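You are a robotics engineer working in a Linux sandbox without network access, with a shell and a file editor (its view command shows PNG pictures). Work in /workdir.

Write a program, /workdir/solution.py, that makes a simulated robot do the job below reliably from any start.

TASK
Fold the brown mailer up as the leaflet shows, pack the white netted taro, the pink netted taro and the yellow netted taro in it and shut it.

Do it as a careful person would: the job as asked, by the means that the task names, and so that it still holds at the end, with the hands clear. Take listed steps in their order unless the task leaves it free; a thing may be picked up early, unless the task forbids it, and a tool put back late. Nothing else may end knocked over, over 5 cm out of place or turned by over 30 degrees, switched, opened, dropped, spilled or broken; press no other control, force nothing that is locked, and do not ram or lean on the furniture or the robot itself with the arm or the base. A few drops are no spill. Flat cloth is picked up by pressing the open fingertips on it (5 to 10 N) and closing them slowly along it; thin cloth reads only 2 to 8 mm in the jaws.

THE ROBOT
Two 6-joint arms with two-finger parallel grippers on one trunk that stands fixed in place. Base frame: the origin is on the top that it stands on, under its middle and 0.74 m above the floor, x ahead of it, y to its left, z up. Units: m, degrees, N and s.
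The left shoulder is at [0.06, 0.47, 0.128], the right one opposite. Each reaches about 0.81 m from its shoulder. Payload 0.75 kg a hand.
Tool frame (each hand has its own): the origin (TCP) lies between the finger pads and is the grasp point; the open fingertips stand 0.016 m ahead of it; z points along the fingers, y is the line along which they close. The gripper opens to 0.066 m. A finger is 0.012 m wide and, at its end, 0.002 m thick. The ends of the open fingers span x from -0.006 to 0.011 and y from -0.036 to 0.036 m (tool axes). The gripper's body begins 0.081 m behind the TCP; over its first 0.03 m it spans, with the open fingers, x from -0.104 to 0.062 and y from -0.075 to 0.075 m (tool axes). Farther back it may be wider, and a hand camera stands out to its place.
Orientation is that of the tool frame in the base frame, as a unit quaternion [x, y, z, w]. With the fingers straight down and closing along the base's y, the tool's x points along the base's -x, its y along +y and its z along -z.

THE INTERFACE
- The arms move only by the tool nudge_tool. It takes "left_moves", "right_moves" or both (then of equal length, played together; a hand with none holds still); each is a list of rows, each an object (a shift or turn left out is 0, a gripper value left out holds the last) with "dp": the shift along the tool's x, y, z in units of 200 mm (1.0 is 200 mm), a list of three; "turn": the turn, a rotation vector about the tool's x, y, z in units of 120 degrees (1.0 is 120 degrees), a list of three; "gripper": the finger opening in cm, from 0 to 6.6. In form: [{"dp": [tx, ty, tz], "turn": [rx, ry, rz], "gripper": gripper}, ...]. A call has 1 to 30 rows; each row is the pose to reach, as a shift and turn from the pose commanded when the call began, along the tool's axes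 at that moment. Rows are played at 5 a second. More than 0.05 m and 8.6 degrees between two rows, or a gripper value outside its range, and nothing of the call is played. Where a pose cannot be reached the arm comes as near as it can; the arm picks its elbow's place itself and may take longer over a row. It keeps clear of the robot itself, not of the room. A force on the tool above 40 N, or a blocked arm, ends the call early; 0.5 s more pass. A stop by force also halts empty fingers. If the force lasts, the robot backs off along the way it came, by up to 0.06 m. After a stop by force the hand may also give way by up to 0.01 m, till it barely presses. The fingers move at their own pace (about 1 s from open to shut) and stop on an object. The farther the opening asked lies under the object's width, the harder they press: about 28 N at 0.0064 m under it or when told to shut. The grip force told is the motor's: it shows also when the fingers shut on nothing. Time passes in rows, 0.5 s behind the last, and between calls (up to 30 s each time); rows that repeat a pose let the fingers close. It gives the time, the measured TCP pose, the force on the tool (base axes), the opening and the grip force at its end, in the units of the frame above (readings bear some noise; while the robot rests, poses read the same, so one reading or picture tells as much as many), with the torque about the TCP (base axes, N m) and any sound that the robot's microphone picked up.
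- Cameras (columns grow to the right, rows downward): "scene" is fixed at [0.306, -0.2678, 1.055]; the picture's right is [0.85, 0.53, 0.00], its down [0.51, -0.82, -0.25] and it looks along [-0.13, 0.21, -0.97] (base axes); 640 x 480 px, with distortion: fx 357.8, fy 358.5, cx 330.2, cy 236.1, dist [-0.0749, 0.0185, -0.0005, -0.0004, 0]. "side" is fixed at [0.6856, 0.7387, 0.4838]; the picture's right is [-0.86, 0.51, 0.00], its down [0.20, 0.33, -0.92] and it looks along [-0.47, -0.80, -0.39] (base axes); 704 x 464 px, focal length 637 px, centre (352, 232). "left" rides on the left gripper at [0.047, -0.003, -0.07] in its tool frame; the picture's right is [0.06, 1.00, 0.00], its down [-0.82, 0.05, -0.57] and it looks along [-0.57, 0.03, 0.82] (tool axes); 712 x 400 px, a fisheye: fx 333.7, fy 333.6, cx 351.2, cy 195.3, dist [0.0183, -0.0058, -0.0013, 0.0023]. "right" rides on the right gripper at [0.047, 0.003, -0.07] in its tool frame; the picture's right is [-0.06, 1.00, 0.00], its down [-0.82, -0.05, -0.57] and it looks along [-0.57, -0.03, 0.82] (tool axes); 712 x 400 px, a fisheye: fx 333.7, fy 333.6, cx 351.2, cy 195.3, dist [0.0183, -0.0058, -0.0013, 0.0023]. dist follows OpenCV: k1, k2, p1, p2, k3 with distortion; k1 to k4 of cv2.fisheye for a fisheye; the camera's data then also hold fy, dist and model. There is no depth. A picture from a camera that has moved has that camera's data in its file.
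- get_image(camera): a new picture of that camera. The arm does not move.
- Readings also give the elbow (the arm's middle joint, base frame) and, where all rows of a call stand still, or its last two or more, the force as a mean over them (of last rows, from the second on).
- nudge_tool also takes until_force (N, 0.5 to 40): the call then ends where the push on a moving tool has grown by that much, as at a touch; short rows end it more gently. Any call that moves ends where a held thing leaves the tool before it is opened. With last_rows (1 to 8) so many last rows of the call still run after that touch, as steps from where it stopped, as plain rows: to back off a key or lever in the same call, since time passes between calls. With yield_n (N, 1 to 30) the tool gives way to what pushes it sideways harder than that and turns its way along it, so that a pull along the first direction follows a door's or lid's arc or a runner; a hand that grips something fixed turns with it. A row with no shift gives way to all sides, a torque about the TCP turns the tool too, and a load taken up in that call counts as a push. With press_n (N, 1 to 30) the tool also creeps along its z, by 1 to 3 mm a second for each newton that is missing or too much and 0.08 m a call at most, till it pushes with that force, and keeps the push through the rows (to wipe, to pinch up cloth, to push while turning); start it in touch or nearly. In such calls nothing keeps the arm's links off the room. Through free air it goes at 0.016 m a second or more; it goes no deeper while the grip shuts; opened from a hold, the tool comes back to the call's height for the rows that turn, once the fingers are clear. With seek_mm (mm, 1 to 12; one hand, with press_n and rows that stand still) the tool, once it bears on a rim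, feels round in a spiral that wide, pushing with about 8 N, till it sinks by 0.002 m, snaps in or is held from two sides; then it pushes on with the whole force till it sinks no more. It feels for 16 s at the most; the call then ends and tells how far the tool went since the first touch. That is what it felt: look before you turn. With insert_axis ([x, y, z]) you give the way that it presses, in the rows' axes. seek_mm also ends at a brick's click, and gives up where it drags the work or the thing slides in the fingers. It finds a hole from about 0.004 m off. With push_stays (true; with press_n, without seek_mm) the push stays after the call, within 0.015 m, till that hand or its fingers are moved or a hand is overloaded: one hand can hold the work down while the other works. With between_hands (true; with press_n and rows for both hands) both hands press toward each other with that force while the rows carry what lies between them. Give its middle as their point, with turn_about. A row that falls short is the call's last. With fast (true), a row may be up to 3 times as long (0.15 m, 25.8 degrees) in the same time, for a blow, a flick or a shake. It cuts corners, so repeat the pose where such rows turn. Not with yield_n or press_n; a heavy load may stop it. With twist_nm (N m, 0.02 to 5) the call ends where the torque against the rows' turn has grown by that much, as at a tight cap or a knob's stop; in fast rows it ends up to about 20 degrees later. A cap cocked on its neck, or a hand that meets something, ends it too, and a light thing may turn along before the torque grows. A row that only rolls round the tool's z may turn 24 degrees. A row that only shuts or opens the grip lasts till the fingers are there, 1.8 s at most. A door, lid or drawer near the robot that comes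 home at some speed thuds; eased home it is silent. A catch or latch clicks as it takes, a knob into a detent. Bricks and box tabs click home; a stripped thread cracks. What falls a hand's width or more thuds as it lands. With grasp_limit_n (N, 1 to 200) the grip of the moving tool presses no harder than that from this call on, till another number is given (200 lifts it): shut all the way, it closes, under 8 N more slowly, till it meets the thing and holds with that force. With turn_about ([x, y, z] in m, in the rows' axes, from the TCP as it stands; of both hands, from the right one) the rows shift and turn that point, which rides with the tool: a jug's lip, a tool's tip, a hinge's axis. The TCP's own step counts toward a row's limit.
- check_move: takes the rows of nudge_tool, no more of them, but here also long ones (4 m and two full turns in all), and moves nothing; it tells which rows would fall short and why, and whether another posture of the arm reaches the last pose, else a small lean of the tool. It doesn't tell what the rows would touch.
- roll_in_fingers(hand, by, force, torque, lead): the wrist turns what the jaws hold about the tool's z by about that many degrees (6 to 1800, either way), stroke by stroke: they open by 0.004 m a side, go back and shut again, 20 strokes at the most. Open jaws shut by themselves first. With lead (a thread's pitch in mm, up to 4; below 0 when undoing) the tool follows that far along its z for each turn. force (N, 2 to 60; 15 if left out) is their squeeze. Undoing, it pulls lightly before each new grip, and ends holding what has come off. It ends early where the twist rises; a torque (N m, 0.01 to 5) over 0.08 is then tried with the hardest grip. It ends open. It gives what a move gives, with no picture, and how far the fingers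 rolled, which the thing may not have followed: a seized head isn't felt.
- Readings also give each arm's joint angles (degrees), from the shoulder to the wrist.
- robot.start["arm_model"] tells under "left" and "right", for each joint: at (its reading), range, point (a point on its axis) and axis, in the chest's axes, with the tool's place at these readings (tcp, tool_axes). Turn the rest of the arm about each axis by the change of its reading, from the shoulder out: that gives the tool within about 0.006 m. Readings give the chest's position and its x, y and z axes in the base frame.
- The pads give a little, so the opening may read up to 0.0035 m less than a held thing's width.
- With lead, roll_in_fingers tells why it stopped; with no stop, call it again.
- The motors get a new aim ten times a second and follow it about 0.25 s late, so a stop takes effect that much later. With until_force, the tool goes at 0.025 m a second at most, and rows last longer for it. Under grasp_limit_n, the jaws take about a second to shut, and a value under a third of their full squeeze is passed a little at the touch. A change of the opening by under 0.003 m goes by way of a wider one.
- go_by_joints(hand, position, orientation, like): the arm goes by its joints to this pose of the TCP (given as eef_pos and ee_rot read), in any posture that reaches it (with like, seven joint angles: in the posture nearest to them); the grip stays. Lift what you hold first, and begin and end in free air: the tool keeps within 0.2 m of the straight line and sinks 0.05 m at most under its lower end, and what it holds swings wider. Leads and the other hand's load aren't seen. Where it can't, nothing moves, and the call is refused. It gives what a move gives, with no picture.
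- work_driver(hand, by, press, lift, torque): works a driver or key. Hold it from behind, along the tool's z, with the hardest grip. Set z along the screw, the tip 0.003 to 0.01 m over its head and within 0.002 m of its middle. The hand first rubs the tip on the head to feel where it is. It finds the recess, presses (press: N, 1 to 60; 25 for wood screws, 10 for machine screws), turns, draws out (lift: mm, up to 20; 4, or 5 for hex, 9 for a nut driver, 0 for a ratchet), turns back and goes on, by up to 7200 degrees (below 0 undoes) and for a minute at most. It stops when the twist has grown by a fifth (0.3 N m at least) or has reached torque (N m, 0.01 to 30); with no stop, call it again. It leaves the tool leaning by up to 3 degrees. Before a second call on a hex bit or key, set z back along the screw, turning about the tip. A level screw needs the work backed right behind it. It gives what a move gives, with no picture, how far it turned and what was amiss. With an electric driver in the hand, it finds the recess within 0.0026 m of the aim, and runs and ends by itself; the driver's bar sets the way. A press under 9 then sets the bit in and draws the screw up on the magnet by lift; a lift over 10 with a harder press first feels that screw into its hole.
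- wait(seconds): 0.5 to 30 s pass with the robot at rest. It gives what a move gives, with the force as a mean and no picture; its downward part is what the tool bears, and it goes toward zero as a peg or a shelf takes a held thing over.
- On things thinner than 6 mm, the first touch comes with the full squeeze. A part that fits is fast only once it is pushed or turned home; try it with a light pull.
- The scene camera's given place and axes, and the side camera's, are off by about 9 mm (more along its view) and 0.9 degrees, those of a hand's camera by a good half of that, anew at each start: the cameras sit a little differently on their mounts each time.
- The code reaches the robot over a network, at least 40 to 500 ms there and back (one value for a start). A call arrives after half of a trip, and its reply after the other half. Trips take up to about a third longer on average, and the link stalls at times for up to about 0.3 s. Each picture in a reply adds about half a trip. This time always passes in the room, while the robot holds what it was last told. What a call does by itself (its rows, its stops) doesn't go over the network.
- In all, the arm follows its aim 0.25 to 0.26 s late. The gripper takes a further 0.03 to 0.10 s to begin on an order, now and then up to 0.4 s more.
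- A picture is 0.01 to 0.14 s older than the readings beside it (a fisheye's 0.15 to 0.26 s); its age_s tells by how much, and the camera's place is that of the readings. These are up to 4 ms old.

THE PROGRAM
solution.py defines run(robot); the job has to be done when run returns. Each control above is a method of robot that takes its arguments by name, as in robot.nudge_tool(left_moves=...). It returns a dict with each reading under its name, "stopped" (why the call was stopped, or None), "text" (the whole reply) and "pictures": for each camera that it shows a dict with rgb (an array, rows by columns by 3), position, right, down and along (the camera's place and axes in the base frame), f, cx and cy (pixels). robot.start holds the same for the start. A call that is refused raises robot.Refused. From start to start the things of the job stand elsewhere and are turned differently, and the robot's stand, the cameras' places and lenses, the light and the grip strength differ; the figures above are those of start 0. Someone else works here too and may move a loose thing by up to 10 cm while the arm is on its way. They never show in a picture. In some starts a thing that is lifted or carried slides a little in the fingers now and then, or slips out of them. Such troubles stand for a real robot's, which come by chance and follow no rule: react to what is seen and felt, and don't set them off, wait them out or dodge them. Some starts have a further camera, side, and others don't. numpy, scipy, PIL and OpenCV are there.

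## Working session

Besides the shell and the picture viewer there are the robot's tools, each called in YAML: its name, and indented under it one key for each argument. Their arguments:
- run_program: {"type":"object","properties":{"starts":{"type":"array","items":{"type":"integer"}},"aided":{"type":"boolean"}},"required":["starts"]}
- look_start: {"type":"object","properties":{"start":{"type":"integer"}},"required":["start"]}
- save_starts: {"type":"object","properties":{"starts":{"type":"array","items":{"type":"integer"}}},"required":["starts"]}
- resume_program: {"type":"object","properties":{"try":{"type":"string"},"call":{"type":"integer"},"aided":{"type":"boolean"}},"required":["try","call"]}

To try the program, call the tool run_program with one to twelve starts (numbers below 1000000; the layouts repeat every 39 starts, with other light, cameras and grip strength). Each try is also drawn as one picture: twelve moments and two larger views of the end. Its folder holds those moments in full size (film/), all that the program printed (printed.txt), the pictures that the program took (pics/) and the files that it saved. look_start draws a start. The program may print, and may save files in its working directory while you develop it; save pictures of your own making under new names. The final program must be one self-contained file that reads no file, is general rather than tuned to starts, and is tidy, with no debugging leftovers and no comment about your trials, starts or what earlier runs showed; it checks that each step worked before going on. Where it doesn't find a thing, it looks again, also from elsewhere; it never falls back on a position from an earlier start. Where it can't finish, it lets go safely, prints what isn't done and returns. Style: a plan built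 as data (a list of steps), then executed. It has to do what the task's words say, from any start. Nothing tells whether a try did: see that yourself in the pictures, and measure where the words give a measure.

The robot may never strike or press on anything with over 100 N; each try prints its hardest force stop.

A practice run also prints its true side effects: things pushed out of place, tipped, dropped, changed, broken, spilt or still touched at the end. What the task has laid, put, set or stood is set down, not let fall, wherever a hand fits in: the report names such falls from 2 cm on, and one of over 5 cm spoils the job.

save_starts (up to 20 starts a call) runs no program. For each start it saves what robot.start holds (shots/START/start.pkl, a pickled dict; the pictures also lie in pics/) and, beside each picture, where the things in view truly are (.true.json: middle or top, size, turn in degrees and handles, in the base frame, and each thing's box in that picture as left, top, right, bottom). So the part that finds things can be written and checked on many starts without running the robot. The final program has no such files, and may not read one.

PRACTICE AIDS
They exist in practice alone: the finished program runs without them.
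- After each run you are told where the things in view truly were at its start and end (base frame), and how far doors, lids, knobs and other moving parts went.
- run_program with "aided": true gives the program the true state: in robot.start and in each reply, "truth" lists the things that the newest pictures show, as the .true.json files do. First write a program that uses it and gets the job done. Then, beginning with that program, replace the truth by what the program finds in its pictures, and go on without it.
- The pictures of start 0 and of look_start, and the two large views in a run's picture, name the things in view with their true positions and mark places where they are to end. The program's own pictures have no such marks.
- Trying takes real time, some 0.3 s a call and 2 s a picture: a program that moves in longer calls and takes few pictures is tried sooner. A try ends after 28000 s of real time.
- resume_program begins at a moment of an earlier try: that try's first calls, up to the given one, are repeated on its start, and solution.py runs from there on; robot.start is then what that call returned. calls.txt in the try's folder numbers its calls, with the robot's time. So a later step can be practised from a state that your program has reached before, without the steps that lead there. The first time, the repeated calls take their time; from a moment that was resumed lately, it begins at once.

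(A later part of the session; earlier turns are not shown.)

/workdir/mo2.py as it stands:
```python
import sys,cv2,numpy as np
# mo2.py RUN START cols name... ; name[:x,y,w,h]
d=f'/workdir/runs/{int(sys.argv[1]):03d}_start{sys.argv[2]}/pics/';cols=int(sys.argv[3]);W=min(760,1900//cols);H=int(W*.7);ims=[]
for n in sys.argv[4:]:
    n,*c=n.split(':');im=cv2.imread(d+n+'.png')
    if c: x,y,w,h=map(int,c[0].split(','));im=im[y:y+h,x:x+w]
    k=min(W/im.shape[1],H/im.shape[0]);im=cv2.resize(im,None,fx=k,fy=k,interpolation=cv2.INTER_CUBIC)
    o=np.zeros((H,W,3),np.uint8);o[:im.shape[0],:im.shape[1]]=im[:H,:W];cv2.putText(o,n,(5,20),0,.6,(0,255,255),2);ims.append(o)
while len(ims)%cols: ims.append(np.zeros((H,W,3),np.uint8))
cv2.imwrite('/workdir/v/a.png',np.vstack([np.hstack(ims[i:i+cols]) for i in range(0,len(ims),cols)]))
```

View /workdir/v/ends59.png

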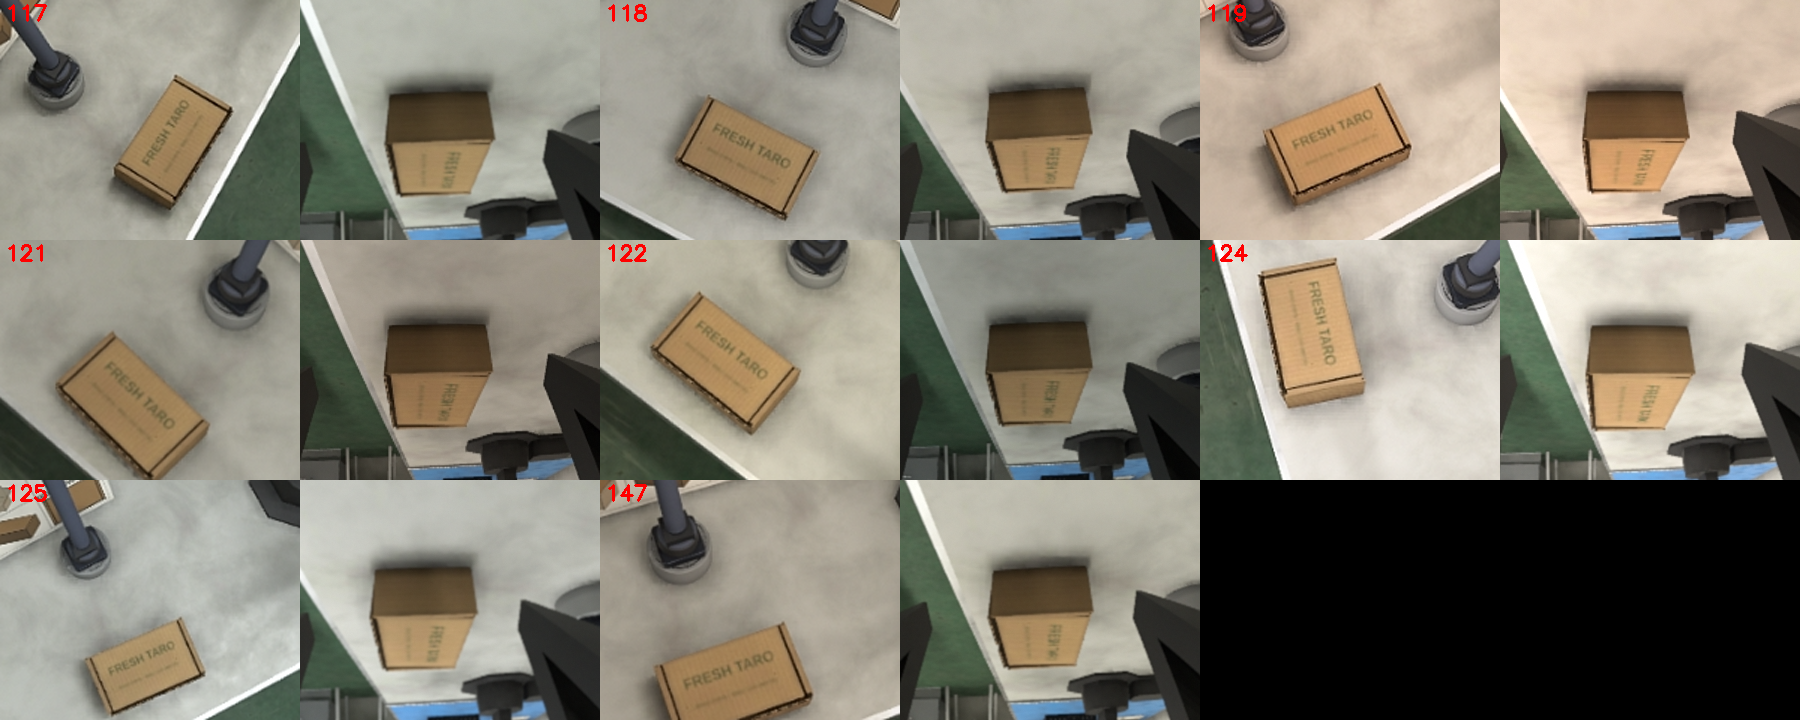

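View /workdir/runs/059_start147/film.png

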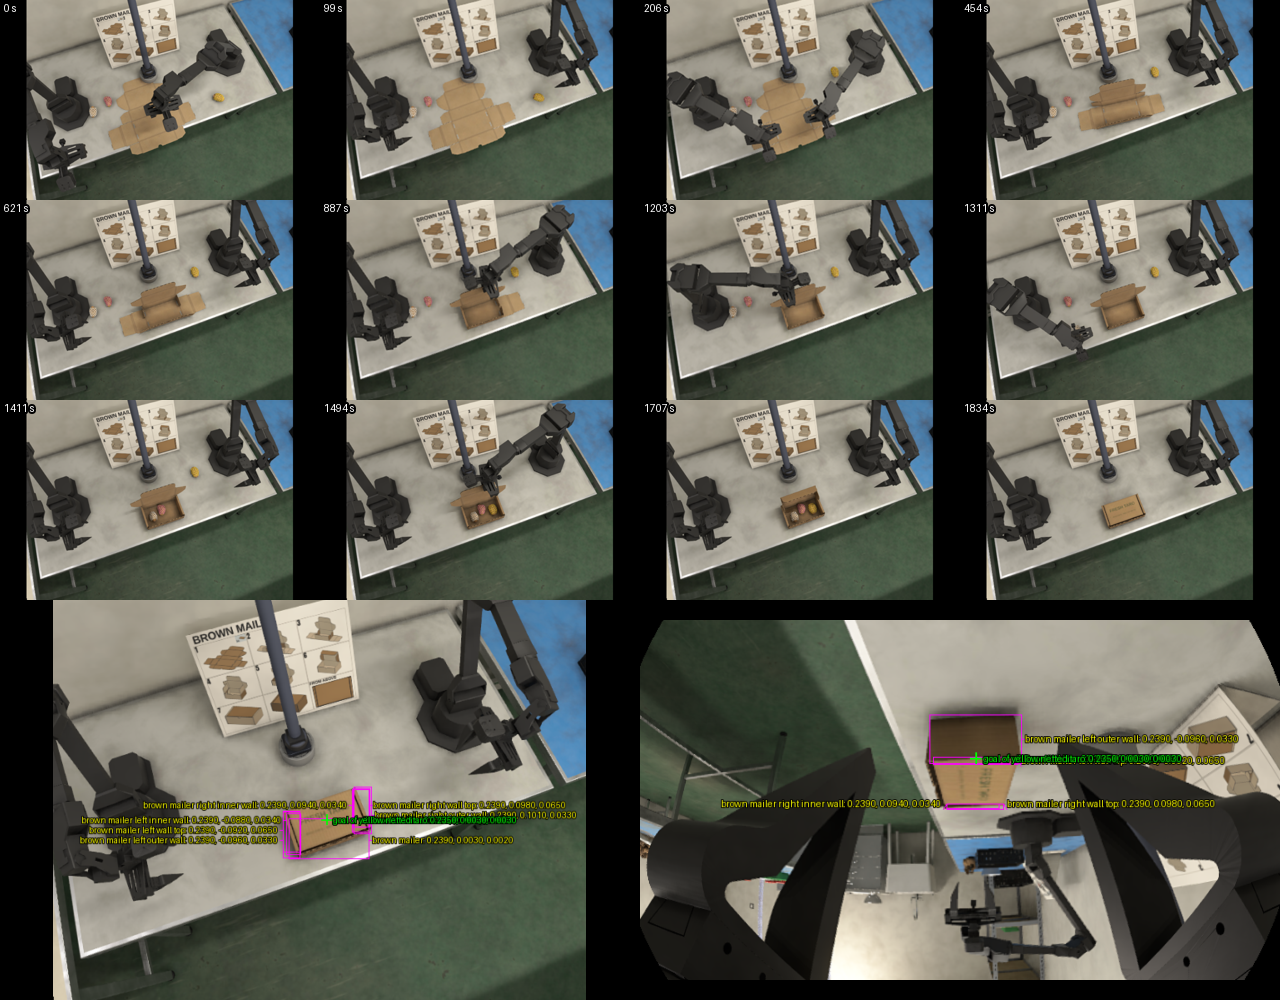

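run_program:
  starts: [3911,10042,38982,58532,156034,303316,481475,780033]

```text
start 3911: the program ran to its end; ended at 1472 s after 895 calls; force stops 0; side effects: none; picture: runs/060_start3911/film.png
truly, at the start (base frame, m): brown mailer middle [0.213, -0.015, 0.002], turned 58.0 degrees; white netted taro middle [0.235, -0.293, 0.017], turned 170.0 degrees; brown mailer inside top [0.21, -0.013, 0.003], turned 58.0 degrees; pink netted taro middle [0.286, -0.202, 0.017], turned -171.0 degrees; yellow netted taro middle [0.272, 0.27, 0.018], turned -153.0 degrees; brown mailer right front ear middle [0.351, 0.04, 0.002], turned to -0.0 degrees (shut 90.0, open 0.0); brown mailer right outer wall middle [0.283, 0.095, 0.002], turned to -0.0 degrees (shut 90.0, open 0.0); brown mailer right wall top middle [0.301, 0.125, 0.002], turned to 0.0 degrees (shut 90.0, open 0.0); brown mailer right inner wall middle [0.32, 0.154, 0.002], turned to 0.0 degrees (shut 90.0, open 0.0); brown mailer front wall middle [0.288, -0.062, 0.002], turned to 0.0 degrees (shut 90.0, open 0.0); brown mailer right back ear middle [0.204, 0.133, 0.002], turned to 0.0 degrees (shut 90.0, open 0.0); brown mailer back wall middle [0.139, 0.032, 0.002], turned to -0.0 degrees (shut 90.0, open 0.0); brown mailer left front ear middle [0.223, -0.162, 0.002], turned to -0.0 degrees (shut 90.0, open 0.0); brown mailer right lid wing middle [0.124, 0.172, 0.002], turned to 0.0 degrees (shut 90.0, open 0.0); brown mailer left outer wall middle [0.144, -0.125, 0.002], turned to -0.0 degrees (shut 90.0, open 0.0); brown mailer lid middle [0.066, 0.078, 0.002], turned to -0.0 degrees (shut 90.0, open 0.0)
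truly, at the end (base frame, m): brown mailer middle [0.248, -0.005, 0.002], turned 84.0 degrees; white netted taro middle [0.249, -0.063, 0.02], turned 168.0 degrees; brown mailer inside top [0.244, -0.005, 0.003], turned 84.0 degrees; pink netted taro middle [0.233, -0.001, 0.02], turned 169.0 degrees; yellow netted taro middle [0.265, 0.037, 0.021], turned 173.0 degrees; brown mailer left wall top middle [0.238, -0.1, 0.064], turned to 92.3 degrees (shut 90.0, open 0.0); brown mailer right wall top middle [0.258, 0.09, 0.065], turned to 88.9 degrees (shut 90.0, open 0.0); brown mailer left front ear middle [0.272, -0.103, 0.034], turned to 89.5 degrees (shut 90.0, open 0.0); brown mailer left outer wall middle [0.237, -0.103, 0.033], turned to 89.6 degrees (shut 90.0, open 0.0); brown mailer right outer wall middle [0.258, 0.093, 0.033], turned to 89.6 degrees (shut 90.0, open 0.0); brown mailer left inner wall middle [0.238, -0.096, 0.033], turned to 87.0 degrees (shut 90.0, open 0.0); brown mailer left lid wing middle [0.238, -0.092, 0.039], turned to 89.0 degrees (shut 90.0, open 0.0); brown mailer right back ear middle [0.227, 0.093, 0.031], turned to 89.5 degrees (shut 90.0, open 0.0); brown mailer left back ear middle [0.207, -0.096, 0.031], turned to 89.5 degrees (shut 90.0, open 0.0); brown mailer right inner wall middle [0.257, 0.086, 0.034], turned to 90.5 degrees (shut 90.0, open 0.0); brown mailer right lid wing middle [0.256, 0.082, 0.039], turned to 89.3 degrees (shut 90.0, open 0.0)
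truly, parts that move: brown mailer right front ear turns from 90 (shut) to 0 (open) degrees: -0 at the start, -18.4 to 142.8 on the way, 89.5 at the end; brown mailer right outer wall turns from 90 (shut) to 0 (open) degrees: -0 at the start, -0 to 90.4 on the way, 89.6 at the end; brown mailer right wall top turns from 90 (shut) to 0 (open) degrees: 0 at the start, 0 to 98.4 on the way, 88.9 at the end; brown mailer right inner wall turns from 90 (shut) to 0 (open) degrees: 0 at the start, -0.1 to 96.9 on the way, 90.5 at the end; brown mailer front wall turns from 90 (shut) to 0 (open) degrees: 0 at the start, -0.1 to 144.6 on the way, 84.6 at the end; brown mailer right back ear turns from 90 (shut) to 0 (open) degrees: 0 at the start, -32.3 to 143.9 on the way, 89.5 at the end; brown mailer back wall turns from 90 (shut) to 0 (open) degrees: -0 at the start, -0.3 to 148.4 on the way, 91.2 at the end; brown mailer left front ear turns from 90 (shut) to 0 (open) degrees: -0 at the start, -18.4 to 139.8 on the way, 89.5 at the end
The mailer is folded, packed and shut.

start 10042: the program ran to its end; ended at 1400 s after 902 calls; force stops 0; side effects: none; picture: runs/060_start10042/film.png
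truly, at the start (base frame, m): brown mailer middle [0.211, 0.009, 0.002], turned 110.0 degrees; white netted taro middle [0.28, -0.223, 0.017], turned -164.0 degrees; brown mailer inside top [0.207, 0.007, 0.003], turned 110.0 degrees; pink netted taro middle [0.005, -0.225, 0.017], turned 168.0 degrees; yellow netted taro middle [0.169, 0.331, 0.018], turned -155.0 degrees; brown mailer front wall middle [0.293, 0.038, 0.002], turned to -0.0 degrees (shut 90.0, open 0.0); brown mailer right front ear middle [0.252, 0.151, 0.002], turned to -0.0 degrees (shut 90.0, open 0.0); brown mailer left inner wall middle [0.279, -0.179, 0.002], turned to -0.0 degrees (shut 90.0, open 0.0); brown mailer left wall top middle [0.267, -0.147, 0.002], turned to -0.0 degrees (shut 90.0, open 0.0); brown mailer right outer wall middle [0.167, 0.131, 0.002], turned to 0.0 degrees (shut 90.0, open 0.0); brown mailer left front ear middle [0.333, -0.075, 0.002], turned to -0.0 degrees (shut 90.0, open 0.0); brown mailer left outer wall middle [0.255, -0.114, 0.002], turned to -0.0 degrees (shut 90.0, open 0.0); brown mailer right wall top middle [0.155, 0.164, 0.002], turned to -0.0 degrees (shut 90.0, open 0.0); brown mailer right inner wall middle [0.143, 0.196, 0.002], turned to -0.0 degrees (shut 90.0, open 0.0); brown mailer left back ear middle [0.17, -0.134, 0.002], turned to 0.0 degrees (shut 90.0, open 0.0); brown mailer back wall middle [0.128, -0.021, 0.002], turned to -0.0 degrees (shut 90.0, open 0.0)
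truly, at the end (base frame, m): brown mailer middle [0.238, -0.002, 0.002], turned 89.0 degrees; white netted taro middle [0.239, -0.055, 0.02], turned 164.0 degrees; brown mailer inside top [0.234, -0.002, 0.003], turned 89.0 degrees; pink netted taro middle [0.222, 0.002, 0.02], turned 169.0 degrees; yellow netted taro middle [0.252, 0.049, 0.021], turned -176.0 degrees; brown mailer left wall top middle [0.236, -0.097, 0.065], turned to 90.0 degrees (shut 90.0, open 0.0); brown mailer right wall top middle [0.24, 0.093, 0.064], turned to 93.2 degrees (shut 90.0, open 0.0); brown mailer left outer wall middle [0.236, -0.101, 0.033], turned to 89.6 degrees (shut 90.0, open 0.0); brown mailer left front ear middle [0.27, -0.098, 0.034], turned to 89.5 degrees (shut 90.0, open 0.0); brown mailer right outer wall middle [0.24, 0.096, 0.033], turned to 89.6 degrees (shut 90.0, open 0.0); brown mailer left inner wall middle [0.236, -0.093, 0.034], turned to 89.3 degrees (shut 90.0, open 0.0); brown mailer left lid wing middle [0.235, -0.089, 0.039], turned to 89.3 degrees (shut 90.0, open 0.0); brown mailer right front ear middle [0.274, 0.092, 0.034], turned to 89.5 degrees (shut 90.0, open 0.0); brown mailer left back ear middle [0.205, -0.096, 0.031], turned to 89.5 degrees (shut 90.0, open 0.0); brown mailer right inner wall middle [0.24, 0.089, 0.033], turned to 86.1 degrees (shut 90.0, open 0.0); brown mailer right lid wing middle [0.239, 0.085, 0.039], turned to 89.0 degrees (shut 90.0, open 0.0)
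truly, parts that move: brown mailer front wall turns from 90 (shut) to 0 (open) degrees: -0 at the start, -0.5 to 145.5 on the way, 85.6 at the end; brown mailer right front ear turns from 90 (shut) to 0 (open) degrees: -0 at the start, -20.8 to 139.8 on the way, 89.5 at the end; brown mailer left inner wall turns from 90 (shut) to 0 (open) degrees: -0 at the start, -0 to 109.6 on the way, 89.3 at the end; brown mailer left wall top turns from 90 (shut) to 0 (open) degrees: -0 at the start, -0 to 99 on the way, 90 at the end; brown mailer right outer wall turns from 90 (shut) to 0 (open) degrees: 0 at the start, 0 to 90.4 on the way, 89.6 at the end; brown mailer left front ear turns from 90 (shut) to 0 (open) degrees: -0 at the start, -20.8 to 143.6 on the way, 89.5 at the end; brown mailer left outer wall turns from 90 (shut) to 0 (open) degrees: -0 at the start, -0 to 90.4 on the way, 89.6 at the end; brown mailer right wall top turns from 90 (shut) to 0 (open) degrees: -0 at the start, -0 to 99 on the way, 93.2 at the end
The mailer is folded, packed and shut.

start 38982: the program ran to its end; ended at 1756 s after 1019 calls; force stops 0; side effects: none; picture: runs/060_start38982/film.png
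truly, at the start (base frame, m): brown mailer middle [0.186, 0.02, 0.002], turned 73.0 degrees; white netted taro middle [0.091, -0.335, 0.017], turned -163.0 degrees; brown mailer inside top [0.182, 0.022, 0.003], turned 73.0 degrees; pink netted taro middle [0.225, -0.211, 0.017], turned 158.0 degrees; yellow netted taro middle [0.272, 0.297, 0.018], turned 177.0 degrees; brown mailer right front ear middle [0.305, 0.109, 0.002], turned to -0.0 degrees (shut 90.0, open 0.0); brown mailer front wall middle [0.27, -0.006, 0.002], turned to 0.0 degrees (shut 90.0, open 0.0); brown mailer right outer wall middle [0.225, 0.145, 0.002], turned to -0.0 degrees (shut 90.0, open 0.0); brown mailer right wall top middle [0.235, 0.178, 0.002], turned to 0.0 degrees (shut 90.0, open 0.0); brown mailer left front ear middle [0.233, -0.12, 0.002], turned to -0.0 degrees (shut 90.0, open 0.0); brown mailer right inner wall middle [0.246, 0.21, 0.002], turned to 0.0 degrees (shut 90.0, open 0.0); brown mailer right back ear middle [0.139, 0.161, 0.002], turned to 0.0 degrees (shut 90.0, open 0.0); brown mailer back wall middle [0.102, 0.047, 0.002], turned to -0.0 degrees (shut 90.0, open 0.0); brown mailer left outer wall middle [0.147, -0.104, 0.002], turned to -0.0 degrees (shut 90.0, open 0.0); brown mailer left inner wall middle [0.126, -0.17, 0.002], turned to 0.0 degrees (shut 90.0, open 0.0); brown mailer left wall top middle [0.137, -0.137, 0.002], turned to 0.0 degrees (shut 90.0, open 0.0)
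truly, at the end (base frame, m): brown mailer middle [0.238, -0.001, 0.002], turned 87.0 degrees; white netted taro middle [0.249, -0.056, 0.02], turned 173.0 degrees; brown mailer inside top [0.234, -0.001, 0.003], turned 87.0 degrees; pink netted taro middle [0.222, 0.0, 0.02], turned 170.0 degrees; yellow netted taro middle [0.249, 0.058, 0.021], turned -178.0 degrees; brown mailer right wall top middle [0.243, 0.094, 0.064], turned to 93.6 degrees (shut 90.0, open 0.0); brown mailer left wall top middle [0.233, -0.096, 0.064], turned to 93.2 degrees (shut 90.0, open 0.0); brown mailer right outer wall middle [0.243, 0.097, 0.033], turned to 89.6 degrees (shut 90.0, open 0.0); brown mailer left outer wall middle [0.233, -0.099, 0.033], turned to 89.6 degrees (shut 90.0, open 0.0); brown mailer right front ear middle [0.277, 0.092, 0.034], turned to 89.5 degrees (shut 90.0, open 0.0); brown mailer right back ear middle [0.212, 0.096, 0.031], turned to 89.5 degrees (shut 90.0, open 0.0); brown mailer left front ear middle [0.267, -0.098, 0.034], turned to 89.5 degrees (shut 90.0, open 0.0); brown mailer right inner wall middle [0.243, 0.09, 0.033], turned to 85.8 degrees (shut 90.0, open 0.0); brown mailer right lid wing middle [0.242, 0.086, 0.039], turned to 91.1 degrees (shut 90.0, open 0.0); brown mailer left inner wall middle [0.233, -0.092, 0.033], turned to 86.1 degrees (shut 90.0, open 0.0); brown mailer left back ear middle [0.202, -0.094, 0.031], turned to 89.5 degrees (shut 90.0, open 0.0)
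truly, parts that move: brown mailer right front ear turns from 90 (shut) to 0 (open) degrees: -0 at the start, -20.2 to 133.7 on the way, 89.5 at the end; brown mailer front wall turns from 90 (shut) to 0 (open) degrees: 0 at the start, 0 to 145.3 on the way, 85.3 at the end; brown mailer right outer wall turns from 90 (shut) to 0 (open) degrees: -0 at the start, -0.1 to 90.4 on the way, 89.6 at the end; brown mailer right wall top turns from 90 (shut) to 0 (open) degrees: 0 at the start, 0 to 99 on the way, 93.6 at the end; brown mailer left front ear turns from 90 (shut) to 0 (open) degrees: -0 at the start, -20.2 to 139.6 on the way, 89.5 at the end; brown mailer right inner wall turns from 90 (shut) to 0 (open) degrees: 0 at the start, -0.1 to 99.3 on the way, 85.8 at the end; brown mailer right back ear turns from 90 (shut) to 0 (open) degrees: 0 at the start, -31.5 to 140.9 on the way, 89.5 at the end; brown mailer back wall turns from 90 (shut) to 0 (open) degrees: -0 at the start, -1 to 148.1 on the way, 91.2 at the end
Trouble in "pack the white taro": the white taro does not keep still
The mailer is folded, packed and shut.

start 58532: the program ran to its end; ended at 1648 s after 987 calls; force stops 0; side effects: none; picture: runs/060_start58532/film.png
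truly, at the start (base frame, m): brown mailer middle [0.171, 0.049, 0.002], turned 62.0 degrees; white netted taro middle [0.177, -0.212, 0.017], turned 153.0 degrees; brown mailer inside top [0.168, 0.051, 0.003], turned 62.0 degrees; pink netted taro middle [0.003, -0.231, 0.017], turned 162.0 degrees; yellow netted taro middle [0.208, 0.268, 0.018], turned -135.0 degrees; brown mailer right front ear middle [0.304, 0.114, 0.002], turned to -0.0 degrees (shut 90.0, open 0.0); brown mailer right outer wall middle [0.232, 0.163, 0.002], turned to -0.0 degrees (shut 90.0, open 0.0); brown mailer right wall top middle [0.249, 0.194, 0.002], turned to 0.0 degrees (shut 90.0, open 0.0); brown mailer right inner wall middle [0.265, 0.224, 0.002], turned to 0.0 degrees (shut 90.0, open 0.0); brown mailer front wall middle [0.248, 0.007, 0.002], turned to 0.0 degrees (shut 90.0, open 0.0); brown mailer right back ear middle [0.151, 0.195, 0.002], turned to 0.0 degrees (shut 90.0, open 0.0); brown mailer left front ear middle [0.191, -0.098, 0.002], turned to -0.0 degrees (shut 90.0, open 0.0); brown mailer back wall middle [0.093, 0.09, 0.002], turned to -0.0 degrees (shut 90.0, open 0.0); brown mailer left outer wall middle [0.11, -0.066, 0.002], turned to -0.0 degrees (shut 90.0, open 0.0); brown mailer left wall top middle [0.093, -0.097, 0.002], turned to 0.0 degrees (shut 90.0, open 0.0); brown mailer right lid wing middle [0.069, 0.228, 0.002], turned to 0.0 degrees (shut 90.0, open 0.0)
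truly, at the end (base frame, m): brown mailer middle [0.255, -0.003, 0.002], turned 83.0 degrees; white netted taro middle [0.26, -0.059, 0.02], turned 171.0 degrees; brown mailer inside top [0.251, -0.003, 0.003], turned 83.0 degrees; pink netted taro middle [0.238, 0.0, 0.02], turned 163.0 degrees; yellow netted taro middle [0.263, 0.055, 0.021], turned -180.0 degrees; brown mailer left wall top middle [0.244, -0.098, 0.065], turned to 88.1 degrees (shut 90.0, open 0.0); brown mailer right wall top middle [0.266, 0.091, 0.065], turned to 87.4 degrees (shut 90.0, open 0.0); brown mailer left outer wall middle [0.244, -0.101, 0.033], turned to 89.6 degrees (shut 90.0, open 0.0); brown mailer left front ear middle [0.278, -0.102, 0.034], turned to 89.5 degrees (shut 90.0, open 0.0); brown mailer right outer wall middle [0.267, 0.095, 0.033], turned to 89.6 degrees (shut 90.0, open 0.0); brown mailer left inner wall middle [0.244, -0.094, 0.034], turned to 91.2 degrees (shut 90.0, open 0.0); brown mailer right back ear middle [0.236, 0.095, 0.031], turned to 89.5 degrees (shut 90.0, open 0.0); brown mailer left back ear middle [0.213, -0.094, 0.031], turned to 89.5 degrees (shut 90.0, open 0.0); brown mailer right inner wall middle [0.266, 0.087, 0.034], turned to 92.0 degrees (shut 90.0, open 0.0); brown mailer right lid wing middle [0.265, 0.083, 0.039], turned to 89.3 degrees (shut 90.0, open 0.0); brown mailer right front ear middle [0.301, 0.087, 0.034], turned to 89.5 degrees (shut 90.0, open 0.0)
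truly, parts that move: brown mailer right front ear turns from 90 (shut) to 0 (open) degrees: -0 at the start, -22.3 to 140.6 on the way, 89.5 at the end; brown mailer right outer wall turns from 90 (shut) to 0 (open) degrees: -0 at the start, -0 to 90.4 on the way, 89.6 at the end; brown mailer right wall top turns from 90 (shut) to 0 (open) degrees: 0 at the start, 0 to 98.1 on the way, 87.4 at the end; brown mailer right inner wall turns from 90 (shut) to 0 (open) degrees: 0 at the start, 0 to 108.8 on the way, 92 at the end; brown mailer front wall turns from 90 (shut) to 0 (open) degrees: 0 at the start, 0 to 146.1 on the way, 84.5 at the end; brown mailer right back ear turns from 90 (shut) to 0 (open) degrees: 0 at the start, -32.8 to 143.5 on the way, 89.5 at the end; brown mailer left front ear turns from 90 (shut) to 0 (open) degrees: -0 at the start, -22.3 to 135.4 on the way, 89.5 at the end; brown mailer back wall turns from 90 (shut) to 0 (open) degrees: -0 at the start, -1.3 to 148.4 on the way, 91.2 at the end
The mailer is folded, packed and shut.

start 156034: the program ran to its end; ended at 1801 s after 953 calls; force stops 0; side effects: none; picture: runs/060_start156034/film.png
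truly, at the start (base frame, m): brown mailer middle [0.223, 0.039, 0.002], turned 76.0 degrees; white netted taro middle [0.156, -0.322, 0.017], turned 163.0 degrees; brown mailer inside top [0.219, 0.04, 0.003], turned 76.0 degrees; pink netted taro middle [0.163, -0.226, 0.017], turned 164.0 degrees; yellow netted taro middle [0.097, 0.325, 0.018], turned -146.0 degrees; brown mailer right front ear middle [0.336, 0.134, 0.002], turned to -0.0 degrees (shut 90.0, open 0.0); brown mailer left front ear middle [0.277, -0.099, 0.002], turned to -0.0 degrees (shut 90.0, open 0.0); brown mailer right outer wall middle [0.255, 0.165, 0.002], turned to -0.0 degrees (shut 90.0, open 0.0); brown mailer right wall top middle [0.264, 0.199, 0.002], turned to 0.0 degrees (shut 90.0, open 0.0); brown mailer front wall middle [0.308, 0.017, 0.002], turned to 0.0 degrees (shut 90.0, open 0.0); brown mailer right inner wall middle [0.272, 0.232, 0.002], turned to 0.0 degrees (shut 90.0, open 0.0); brown mailer left wall top middle [0.182, -0.121, 0.002], turned to 0.0 degrees (shut 90.0, open 0.0); brown mailer left outer wall middle [0.191, -0.087, 0.002], turned to -0.0 degrees (shut 90.0, open 0.0); brown mailer left inner wall middle [0.173, -0.154, 0.002], turned to 0.0 degrees (shut 90.0, open 0.0); brown mailer right back ear middle [0.169, 0.177, 0.002], turned to 0.0 degrees (shut 90.0, open 0.0); brown mailer back wall middle [0.137, 0.061, 0.002], turned to -0.0 degrees (shut 90.0, open 0.0)
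truly, at the end (base frame, m): brown mailer middle [0.25, 0.004, 0.002], turned 84.0 degrees; white netted taro middle [0.252, -0.055, 0.02], turned 172.0 degrees; brown mailer inside top [0.246, 0.004, 0.003], turned 84.0 degrees; pink netted taro middle [0.236, 0.007, 0.02], turned 166.0 degrees; yellow netted taro middle [0.265, 0.066, 0.021], turned 180.0 degrees; brown mailer right wall top middle [0.26, 0.098, 0.065], turned to 89.9 degrees (shut 90.0, open 0.0); brown mailer left wall top middle [0.24, -0.091, 0.065], turned to 81.1 degrees (shut 90.0, open 0.0); brown mailer right outer wall middle [0.26, 0.102, 0.033], turned to 89.6 degrees (shut 90.0, open 0.0); brown mailer right back ear middle [0.23, 0.102, 0.031], turned to 89.5 degrees (shut 90.0, open 0.0); brown mailer right inner wall middle [0.26, 0.095, 0.034], turned to 89.4 degrees (shut 90.0, open 0.0); brown mailer right lid wing middle [0.258, 0.091, 0.039], turned to 89.0 degrees (shut 90.0, open 0.0); brown mailer left front ear middle [0.275, -0.094, 0.034], turned to 89.5 degrees (shut 90.0, open 0.0); brown mailer left outer wall middle [0.24, -0.094, 0.033], turned to 89.6 degrees (shut 90.0, open 0.0); brown mailer right front ear middle [0.295, 0.095, 0.034], turned to 89.5 degrees (shut 90.0, open 0.0); brown mailer left inner wall middle [0.241, -0.087, 0.035], turned to 98.1 degrees (shut 90.0, open 0.0); brown mailer left lid wing middle [0.24, -0.083, 0.039], turned to 89.1 degrees (shut 90.0, open 0.0)
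truly, parts that move: brown mailer right front ear turns from 90 (shut) to 0 (open) degrees: -0 at the start, -21.6 to 140.1 on the way, 89.5 at the end; brown mailer left front ear turns from 90 (shut) to 0 (open) degrees: -0 at the start, -21.6 to 135.1 on the way, 89.5 at the end; brown mailer right outer wall turns from 90 (shut) to 0 (open) degrees: -0 at the start, -0 to 90.4 on the way, 89.6 at the end; brown mailer right wall top turns from 90 (shut) to 0 (open) degrees: 0 at the start, 0 to 96.7 on the way, 89.9 at the end; brown mailer front wall turns from 90 (shut) to 0 (open) degrees: 0 at the start, -0.3 to 145.8 on the way, 84.1 at the end; brown mailer right inner wall turns from 90 (shut) to 0 (open) degrees: 0 at the start, -0.1 to 101.8 on the way, 89.4 at the end; brown mailer left wall top turns from 90 (shut) to 0 (open) degrees: 0 at the start, 0 to 82.7 on the way, 81.1 at the end; brown mailer left outer wall turns from 90 (shut) to 0 (open) degrees: -0 at the start, -0 to 90.4 on the way, 89.6 at the end
The mailer is folded, packed and shut.

start 303316: the program ran to its end; ended at 1494 s after 931 calls; force stops 0; side effects: none; picture: runs/060_start303316/film.png
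truly, at the start (base frame, m): brown mailer middle [0.301, 0.025, 0.002], turned 95.0 degrees; white netted taro middle [0.262, -0.326, 0.017], turned 147.0 degrees; brown mailer inside top [0.297, 0.025, 0.003], turned 95.0 degrees; pink netted taro middle [0.188, -0.164, 0.017], turned 149.0 degrees; yellow netted taro middle [0.182, 0.261, 0.018], turned 158.0 degrees; brown mailer left inner wall middle [0.319, -0.173, 0.002], turned to 0.0 degrees (shut 90.0, open 0.0); brown mailer left wall top middle [0.316, -0.139, 0.002], turned to 0.0 degrees (shut 90.0, open 0.0); brown mailer left outer wall middle [0.313, -0.104, 0.002], turned to -0.0 degrees (shut 90.0, open 0.0); brown mailer left front ear middle [0.398, -0.087, 0.002], turned to -0.0 degrees (shut 90.0, open 0.0); brown mailer right front ear middle [0.377, 0.152, 0.002], turned to -0.0 degrees (shut 90.0, open 0.0); brown mailer right outer wall middle [0.29, 0.155, 0.002], turned to -0.0 degrees (shut 90.0, open 0.0); brown mailer right wall top middle [0.287, 0.189, 0.002], turned to 0.0 degrees (shut 90.0, open 0.0); brown mailer front wall middle [0.389, 0.033, 0.002], turned to -0.0 degrees (shut 90.0, open 0.0); brown mailer left back ear middle [0.225, -0.102, 0.002], turned to 0.0 degrees (shut 90.0, open 0.0); brown mailer right inner wall middle [0.284, 0.223, 0.002], turned to 0.0 degrees (shut 90.0, open 0.0); brown mailer right back ear middle [0.204, 0.137, 0.002], turned to 0.0 degrees (shut 90.0, open 0.0)
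truly, at the end (base frame, m): brown mailer middle [0.238, 0.0, 0.002], turned 89.0 degrees; white netted taro middle [0.242, -0.055, 0.02], turned 167.0 degrees; brown mailer inside top [0.234, 0.0, 0.003], turned 89.0 degrees; pink netted taro middle [0.224, -0.001, 0.02], turned 174.0 degrees; yellow netted taro middle [0.245, 0.062, 0.021], turned -179.0 degrees; brown mailer right wall top middle [0.239, 0.096, 0.064], turned to 93.2 degrees (shut 90.0, open 0.0); brown mailer left wall top middle [0.237, -0.095, 0.064], turned to 92.1 degrees (shut 90.0, open 0.0); brown mailer right outer wall middle [0.239, 0.099, 0.033], turned to 89.6 degrees (shut 90.0, open 0.0); brown mailer left outer wall middle [0.237, -0.098, 0.033], turned to 89.6 degrees (shut 90.0, open 0.0); brown mailer right front ear middle [0.273, 0.095, 0.033], turned to 89.5 degrees (shut 90.0, open 0.0); brown mailer left front ear middle [0.271, -0.095, 0.033], turned to 89.5 degrees (shut 90.0, open 0.0); brown mailer right inner wall middle [0.239, 0.092, 0.033], turned to 86.1 degrees (shut 90.0, open 0.0); brown mailer right lid wing middle [0.238, 0.088, 0.039], turned to 89.1 degrees (shut 90.0, open 0.0); brown mailer right back ear middle [0.208, 0.096, 0.031], turned to 89.5 degrees (shut 90.0, open 0.0); brown mailer left inner wall middle [0.237, -0.091, 0.033], turned to 87.2 degrees (shut 90.0, open 0.0); brown mailer left lid wing middle [0.236, -0.087, 0.039], turned to 89.0 degrees (shut 90.0, open 0.0)
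truly, parts that move: brown mailer left inner wall turns from 90 (shut) to 0 (open) degrees: 0 at the start, 0 to 99.3 on the way, 87.2 at the end; brown mailer left wall top turns from 90 (shut) to 0 (open) degrees: 0 at the start, 0 to 98.3 on the way, 92.1 at the end; brown mailer left outer wall turns from 90 (shut) to 0 (open) degrees: -0 at the start, -0.1 to 90.4 on the way, 89.6 at the end; brown mailer left front ear turns from 90 (shut) to 0 (open) degrees: -0 at the start, -20.1 to 139 on the way, 89.5 at the end; brown mailer right front ear turns from 90 (shut) to 0 (open) degrees: -0 at the start, -20.1 to 148.6 on the way, 89.5 at the end; brown mailer right outer wall turns from 90 (shut) to 0 (open) degrees: -0 at the start, -0.1 to 90.4 on the way, 89.6 at the end; brown mailer right wall top turns from 90 (shut) to 0 (open) degrees: 0 at the start, 0 to 99.1 on the way, 93.2 at the end; brown mailer front wall turns from 90 (shut) to 0 (open) degrees: -0 at the start, -0.5 to 145.3 on the way, 85.8 at the end
The mailer is folded, packed and shut.

start 481475: the program ran to its end; ended at 1639 s after 941 calls; force stops 0; side effects: none; picture: runs/060_start481475/film.png
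truly, at the start (base frame, m): brown mailer middle [0.244, 0.045, 0.002], turned 72.0 degrees; white netted taro middle [0.295, -0.163, 0.017], turned 161.0 degrees; brown mailer inside top [0.24, 0.046, 0.003], turned 72.0 degrees; pink netted taro middle [0.09, -0.256, 0.017], turned 177.0 degrees; yellow netted taro middle [0.181, 0.272, 0.018], turned -159.0 degrees; brown mailer left front ear middle [0.29, -0.096, 0.002], turned to -0.0 degrees (shut 90.0, open 0.0); brown mailer right front ear middle [0.364, 0.132, 0.002], turned to -0.0 degrees (shut 90.0, open 0.0); brown mailer right outer wall middle [0.284, 0.168, 0.002], turned to -0.0 degrees (shut 90.0, open 0.0); brown mailer front wall middle [0.328, 0.018, 0.002], turned to 0.0 degrees (shut 90.0, open 0.0); brown mailer right wall top middle [0.295, 0.202, 0.002], turned to 0.0 degrees (shut 90.0, open 0.0); brown mailer left outer wall middle [0.204, -0.079, 0.002], turned to -0.0 degrees (shut 90.0, open 0.0); brown mailer left wall top middle [0.194, -0.112, 0.002], turned to 0.0 degrees (shut 90.0, open 0.0); brown mailer right inner wall middle [0.305, 0.234, 0.002], turned to 0.0 degrees (shut 90.0, open 0.0); brown mailer left inner wall middle [0.183, -0.145, 0.002], turned to 0.0 degrees (shut 90.0, open 0.0); brown mailer right back ear middle [0.199, 0.185, 0.002], turned to 0.0 degrees (shut 90.0, open 0.0); brown mailer back wall middle [0.16, 0.072, 0.002], turned to -0.0 degrees (shut 90.0, open 0.0)
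truly, at the end (base frame, m): brown mailer middle [0.252, 0.001, 0.002], turned 82.0 degrees; white netted taro middle [0.247, -0.055, 0.02], turned 165.0 degrees; brown mailer inside top [0.248, 0.002, 0.003], turned 82.0 degrees; pink netted taro middle [0.235, 0.004, 0.02], turned 167.0 degrees; yellow netted taro middle [0.262, 0.063, 0.021], turned 175.0 degrees; brown mailer left wall top middle [0.239, -0.093, 0.065], turned to 87.1 degrees (shut 90.0, open 0.0); brown mailer right wall top middle [0.264, 0.095, 0.064], turned to 92.2 degrees (shut 90.0, open 0.0); brown mailer left front ear middle [0.273, -0.098, 0.034], turned to 89.5 degrees (shut 90.0, open 0.0); brown mailer left outer wall middle [0.239, -0.097, 0.033], turned to 89.6 degrees (shut 90.0, open 0.0); brown mailer right outer wall middle [0.265, 0.099, 0.033], turned to 89.6 degrees (shut 90.0, open 0.0); brown mailer right back ear middle [0.234, 0.099, 0.031], turned to 89.5 degrees (shut 90.0, open 0.0); brown mailer left inner wall middle [0.24, -0.089, 0.034], turned to 92.2 degrees (shut 90.0, open 0.0); brown mailer left lid wing middle [0.239, -0.085, 0.039], turned to 89.2 degrees (shut 90.0, open 0.0); brown mailer right inner wall middle [0.264, 0.092, 0.033], turned to 87.1 degrees (shut 90.0, open 0.0); brown mailer right lid wing middle [0.262, 0.088, 0.039], turned to 89.0 degrees (shut 90.0, open 0.0); brown mailer left back ear middle [0.209, -0.089, 0.031], turned to 89.5 degrees (shut 90.0, open 0.0)
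truly, parts that move: brown mailer left front ear turns from 90 (shut) to 0 (open) degrees: -0 at the start, -19.5 to 145 on the way, 89.5 at the end; brown mailer right front ear turns from 90 (shut) to 0 (open) degrees: -0 at the start, -19.5 to 135.8 on the way, 89.5 at the end; brown mailer right outer wall turns from 90 (shut) to 0 (open) degrees: -0 at the start, -0 to 90.4 on the way, 89.6 at the end; brown mailer front wall turns from 90 (shut) to 0 (open) degrees: 0 at the start, 0 to 145 on the way, 84.6 at the end; brown mailer right wall top turns from 90 (shut) to 0 (open) degrees: 0 at the start, 0 to 97.7 on the way, 92.2 at the end; brown mailer left outer wall turns from 90 (shut) to 0 (open) degrees: -0 at the start, -0 to 90.4 on the way, 89.6 at the end; brown mailer left wall top turns from 90 (shut) to 0 (open) degrees: 0 at the start, 0 to 91.7 on the way, 87.1 at the end; brown mailer right inner wall turns from 90 (shut) to 0 (open) degrees: 0 at the start, -0.1 to 107.9 on the way, 87.1 at the end
The mailer is folded, packed and shut.

start 780033: the program ran to its end; ended at 1497 s after 946 calls; force stops 0; side effects: none; picture: runs/060_start780033/film.png
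truly, at the start (base frame, m): brown mailer middle [0.238, 0.063, 0.002], turned 95.0 degrees; white netted taro middle [0.227, -0.328, 0.017], turned 164.0 degrees; brown mailer inside top [0.234, 0.063, 0.003], turned 95.0 degrees; pink netted taro middle [0.057, -0.273, 0.017], turned -163.0 degrees; yellow netted taro middle [0.096, 0.334, 0.018], turned -177.0 degrees; brown mailer front wall middle [0.326, 0.072, 0.002], turned to 0.0 degrees (shut 90.0, open 0.0); brown mailer right front ear middle [0.313, 0.191, 0.002], turned to -0.0 degrees (shut 90.0, open 0.0); brown mailer right outer wall middle [0.226, 0.193, 0.002], turned to -0.0 degrees (shut 90.0, open 0.0); brown mailer right wall top middle [0.223, 0.227, 0.002], turned to 0.0 degrees (shut 90.0, open 0.0); brown mailer left front ear middle [0.336, -0.048, 0.002], turned to -0.0 degrees (shut 90.0, open 0.0); brown mailer right inner wall middle [0.219, 0.262, 0.002], turned to 0.0 degrees (shut 90.0, open 0.0); brown mailer back wall middle [0.15, 0.055, 0.002], turned to -0.0 degrees (shut 90.0, open 0.0); brown mailer right back ear middle [0.141, 0.174, 0.002], turned to 0.0 degrees (shut 90.0, open 0.0); brown mailer left outer wall middle [0.251, -0.066, 0.002], turned to -0.0 degrees (shut 90.0, open 0.0); brown mailer left inner wall middle [0.257, -0.135, 0.002], turned to 0.0 degrees (shut 90.0, open 0.0); brown mailer left wall top middle [0.254, -0.101, 0.002], turned to 0.0 degrees (shut 90.0, open 0.0)
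truly, at the end (base frame, m): brown mailer middle [0.246, 0.001, 0.002], turned 85.0 degrees; white netted taro middle [0.249, -0.06, 0.02], turned 172.0 degrees; brown mailer inside top [0.242, 0.001, 0.003], turned 85.0 degrees; pink netted taro middle [0.228, 0.003, 0.02], turned 164.0 degrees; yellow netted taro middle [0.262, 0.04, 0.021], turned -176.0 degrees; brown mailer right wall top middle [0.254, 0.096, 0.064], turned to 92.4 degrees (shut 90.0, open 0.0); brown mailer left wall top middle [0.238, -0.094, 0.065], turned to 89.0 degrees (shut 90.0, open 0.0); brown mailer right outer wall middle [0.254, 0.099, 0.033], turned to 89.6 degrees (shut 90.0, open 0.0); brown mailer right back ear middle [0.223, 0.098, 0.031], turned to 89.5 degrees (shut 90.0, open 0.0); brown mailer right inner wall middle [0.253, 0.092, 0.033], turned to 86.9 degrees (shut 90.0, open 0.0); brown mailer right lid wing middle [0.252, 0.088, 0.039], turned to 89.0 degrees (shut 90.0, open 0.0); brown mailer right front ear middle [0.288, 0.093, 0.034], turned to 89.5 degrees (shut 90.0, open 0.0); brown mailer left outer wall middle [0.238, -0.098, 0.033], turned to 89.6 degrees (shut 90.0, open 0.0); brown mailer left front ear middle [0.272, -0.097, 0.034], turned to 89.5 degrees (shut 90.0, open 0.0); brown mailer left inner wall middle [0.239, -0.09, 0.034], turned to 90.4 degrees (shut 90.0, open 0.0); brown mailer left lid wing middle [0.238, -0.086, 0.039], turned to 89.1 degrees (shut 90.0, open 0.0)
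truly, parts that move: brown mailer front wall turns from 90 (shut) to 0 (open) degrees: 0 at the start, 0 to 145.8 on the way, 85.3 at the end; brown mailer right front ear turns from 90 (shut) to 0 (open) degrees: -0 at the start, -21.5 to 142.1 on the way, 89.5 at the end; brown mailer right outer wall turns from 90 (shut) to 0 (open) degrees: -0 at the start, -0 to 90.4 on the way, 89.6 at the end; brown mailer right wall top turns from 90 (shut) to 0 (open) degrees: 0 at the start, 0 to 98.1 on the way, 92.4 at the end; brown mailer left front ear turns from 90 (shut) to 0 (open) degrees: -0 at the start, -21.5 to 136.2 on the way, 89.5 at the end; brown mailer right inner wall turns from 90 (shut) to 0 (open) degrees: 0 at the start, -0.1 to 108 on the way, 86.9 at the end; brown mailer back wall turns from 90 (shut) to 0 (open) degrees: -0 at the start, -0.5 to 148.1 on the way, 91.2 at the end; brown mailer right back ear turns from 90 (shut) to 0 (open) degrees: 0 at the start, -32.6 to 141.5 on the way, 89.5 at the end
The mailer is folded, packed and shut.
```

```bash
cd /workdir && cat > ends.py <<'EOF'
import cv2,glob,numpy as np,sys
ims=[]
for d in sorted(glob.glob(f'runs/{int(sys.argv[1]):03d}_*')):
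    last=lambda c:max(glob.glob(f'{d}/pics/*_{c}.png'),key=lambda n:int(n.split('/')[-1].split('_')[0]))
    a=cv2.resize(cv2.imread(last('scene'))[130:306,230:450],(300,240),interpolation=cv2.INTER_CUBIC)
    b=cv2.resize(cv2.imread(last('right'))[20:260,230:530],(300,240))
    cv2.putText(a,d.split('start')[1],(5,20),0,.7,(0,0,255),2);ims.append(np.hstack([a,b]))
while len(ims)%3: ims.append(ims[0]*0)
cv2.imwrite(f'v/ends{sys.argv[1]}.png',np.vstack([np.hstack(ims[i:i+3]) for i in range(0,len(ims),3)]))
EOF
python ends.py 60; ls runs/060_start38982/pics | grep png | sort -n | sed 's/.png//;s/_scene/s/;s/_right/r/;s/_left/l/' | tr '\n' ' '
```

```text
000l 000r 000s 000_side 005s 008l 012l 016l 019l 023l 027l 030l 034l 038l 044r 048r 051r 055r 059r 062r 066r 070r 074r 079s 084s 086l 088r 091s 093s 095l 097r 100s 102s 104l 106r 109s 111s 113l 115r 117s 121r 126r 141r 147s 149l 151r 153s 157l 162l 177l 183s 185l 187r 208s 210l 212r 231s 233l 235r 254s 256l 258r 283s 285l 287r 330s 332l 334r 344s 346l 364s 366l 368r 378s 380r 399s 401l 403r 430s 432l 434r 461s 463l 465r 475s 477r 488r 509s 511r 547s 549l 551r 561s 563l 573l 593s 595l 631s 633l 635r 637s 650r 663r 667r 680r 684r 697r 707s 709l 711r 713s 725r 738r 742r 754r 770r 778r 782r 791s 793l 803r 809s 811l 813r 815s 819r 823r 832s 834l 845r 851s 853l 855r 857s 861l 865l 874s 876r 887l 893s 895l 897r 905s 907r 926s 928l 930r 939s 941l 960s 962l 964r 982s 984l 986r 1001s 1003l 1005r 1011s 1013l 1063s 1065l 1067r 
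```

View /workdir/v/ends60.png

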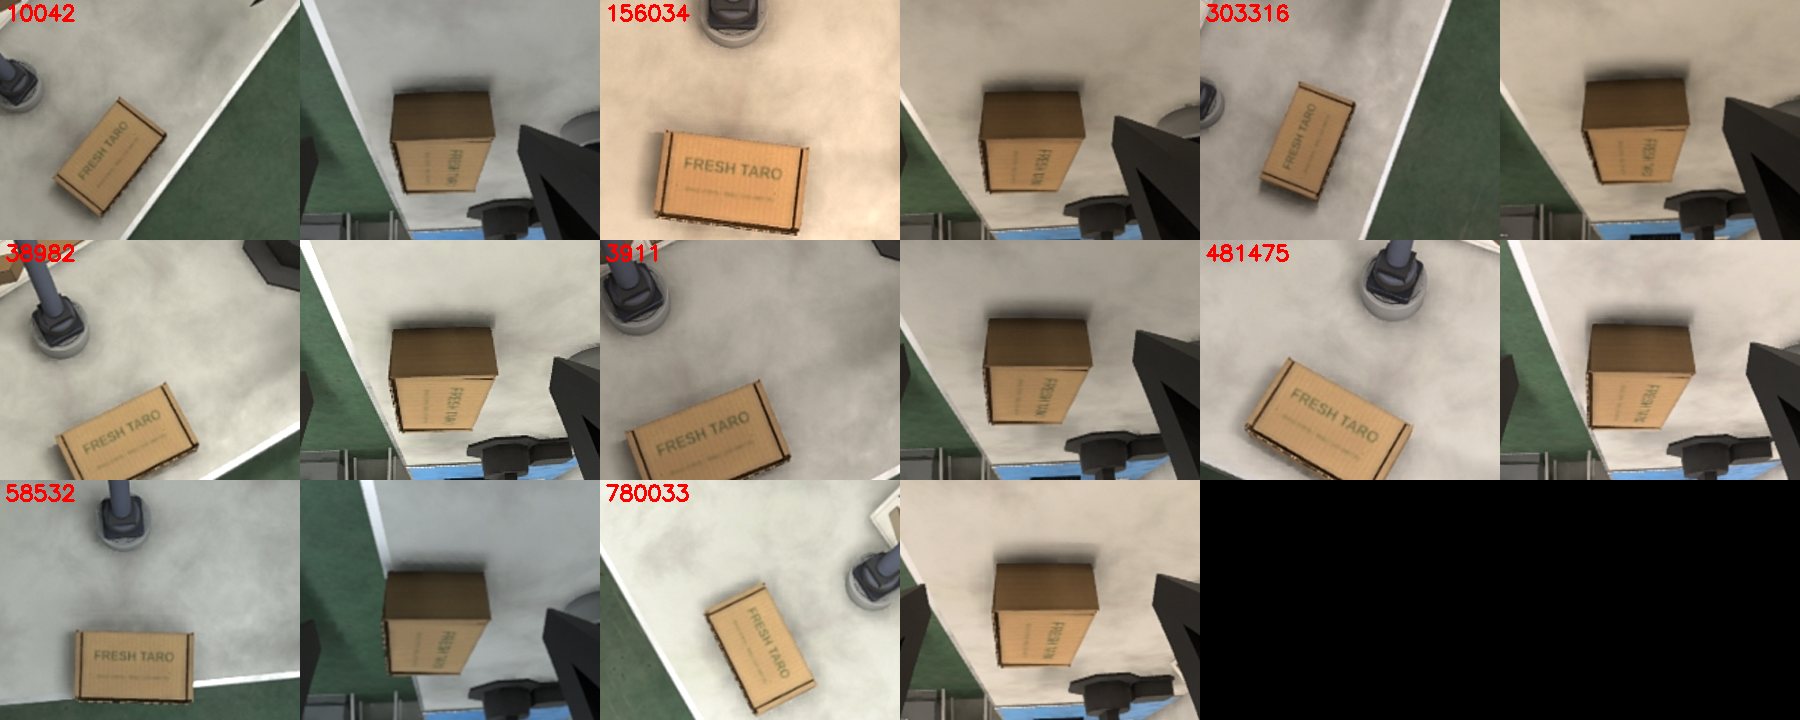

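```bash
cd /workdir && python mo2.py 60 38982 4 650_right 663_right 667_right 680_right 684_right 697_right 725_right 738_right 742_right 754_right 770_right 778_right; grep -n "def find_taro" -A42 see.py
```

```text
261:def find_taro(view, colour, near=None, within=150):
262-    """How well a taro of this colour is seen (up to 1) and its pose, on the table or round a point."""
263-    xs, ys = np.arange(-100, 440, 2.), np.arange(-600, 600, 2.)
264-    if near is not None:
265-        xs, ys = (c + np.arange(-within - 44, within + 45, 2.) for c in near[:2])
266-    red, green, blue = (ndimage.gaussian_filter(view.from_above(view.rgb[..., c], xs, ys, 19), 1.3) + 0.01 for c in range(3))
267-    a, b = (red - green) / red, (green - blue) / red
268-    skin = {'pink': a - b > 0.13, 'yellow': (b > 0.28) & (a > 0),
269-            'white': (a + b > 0.07) & (a + b < 0.26) & (np.abs(a - b) < 0.1)}[colour] & (red > 0.4)
270-    if colour == 'white':
271-        skin &= view.from_above((view.lens['rgb'].max(2) > 250) * 1., xs, ys, 19) < 0.9
272-    x, y = np.meshgrid(*[np.arange(-44, 45, 2.)] * 2, indexing='ij')
273-    best = (-np.inf, None)
274-    for yaw in range(-90, 90, 6):
275-        r = np.hypot((x * cosd(yaw) + y * sind(yaw)) / 31, (y * cosd(yaw) - x * sind(yaw)) / 22)
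276-        inside, ring = np.clip(1.1 - r**2, 0, None), (r > 1.15) & (r < 1.4)
277-        shape = (inside / inside.sum() - 0.7 * ring / ring.sum()).astype(np.float32)
278-        _, score, _, (j, i) = cv2.minMaxLoc(cv2.matchTemplate(skin.astype(np.float32), shape, cv2.TM_CCORR))
279-        best = max(best, (score, flat(xs[i + 22], ys[j + 22], yaw)), key=lambda b: b[0])
280-    return best
```

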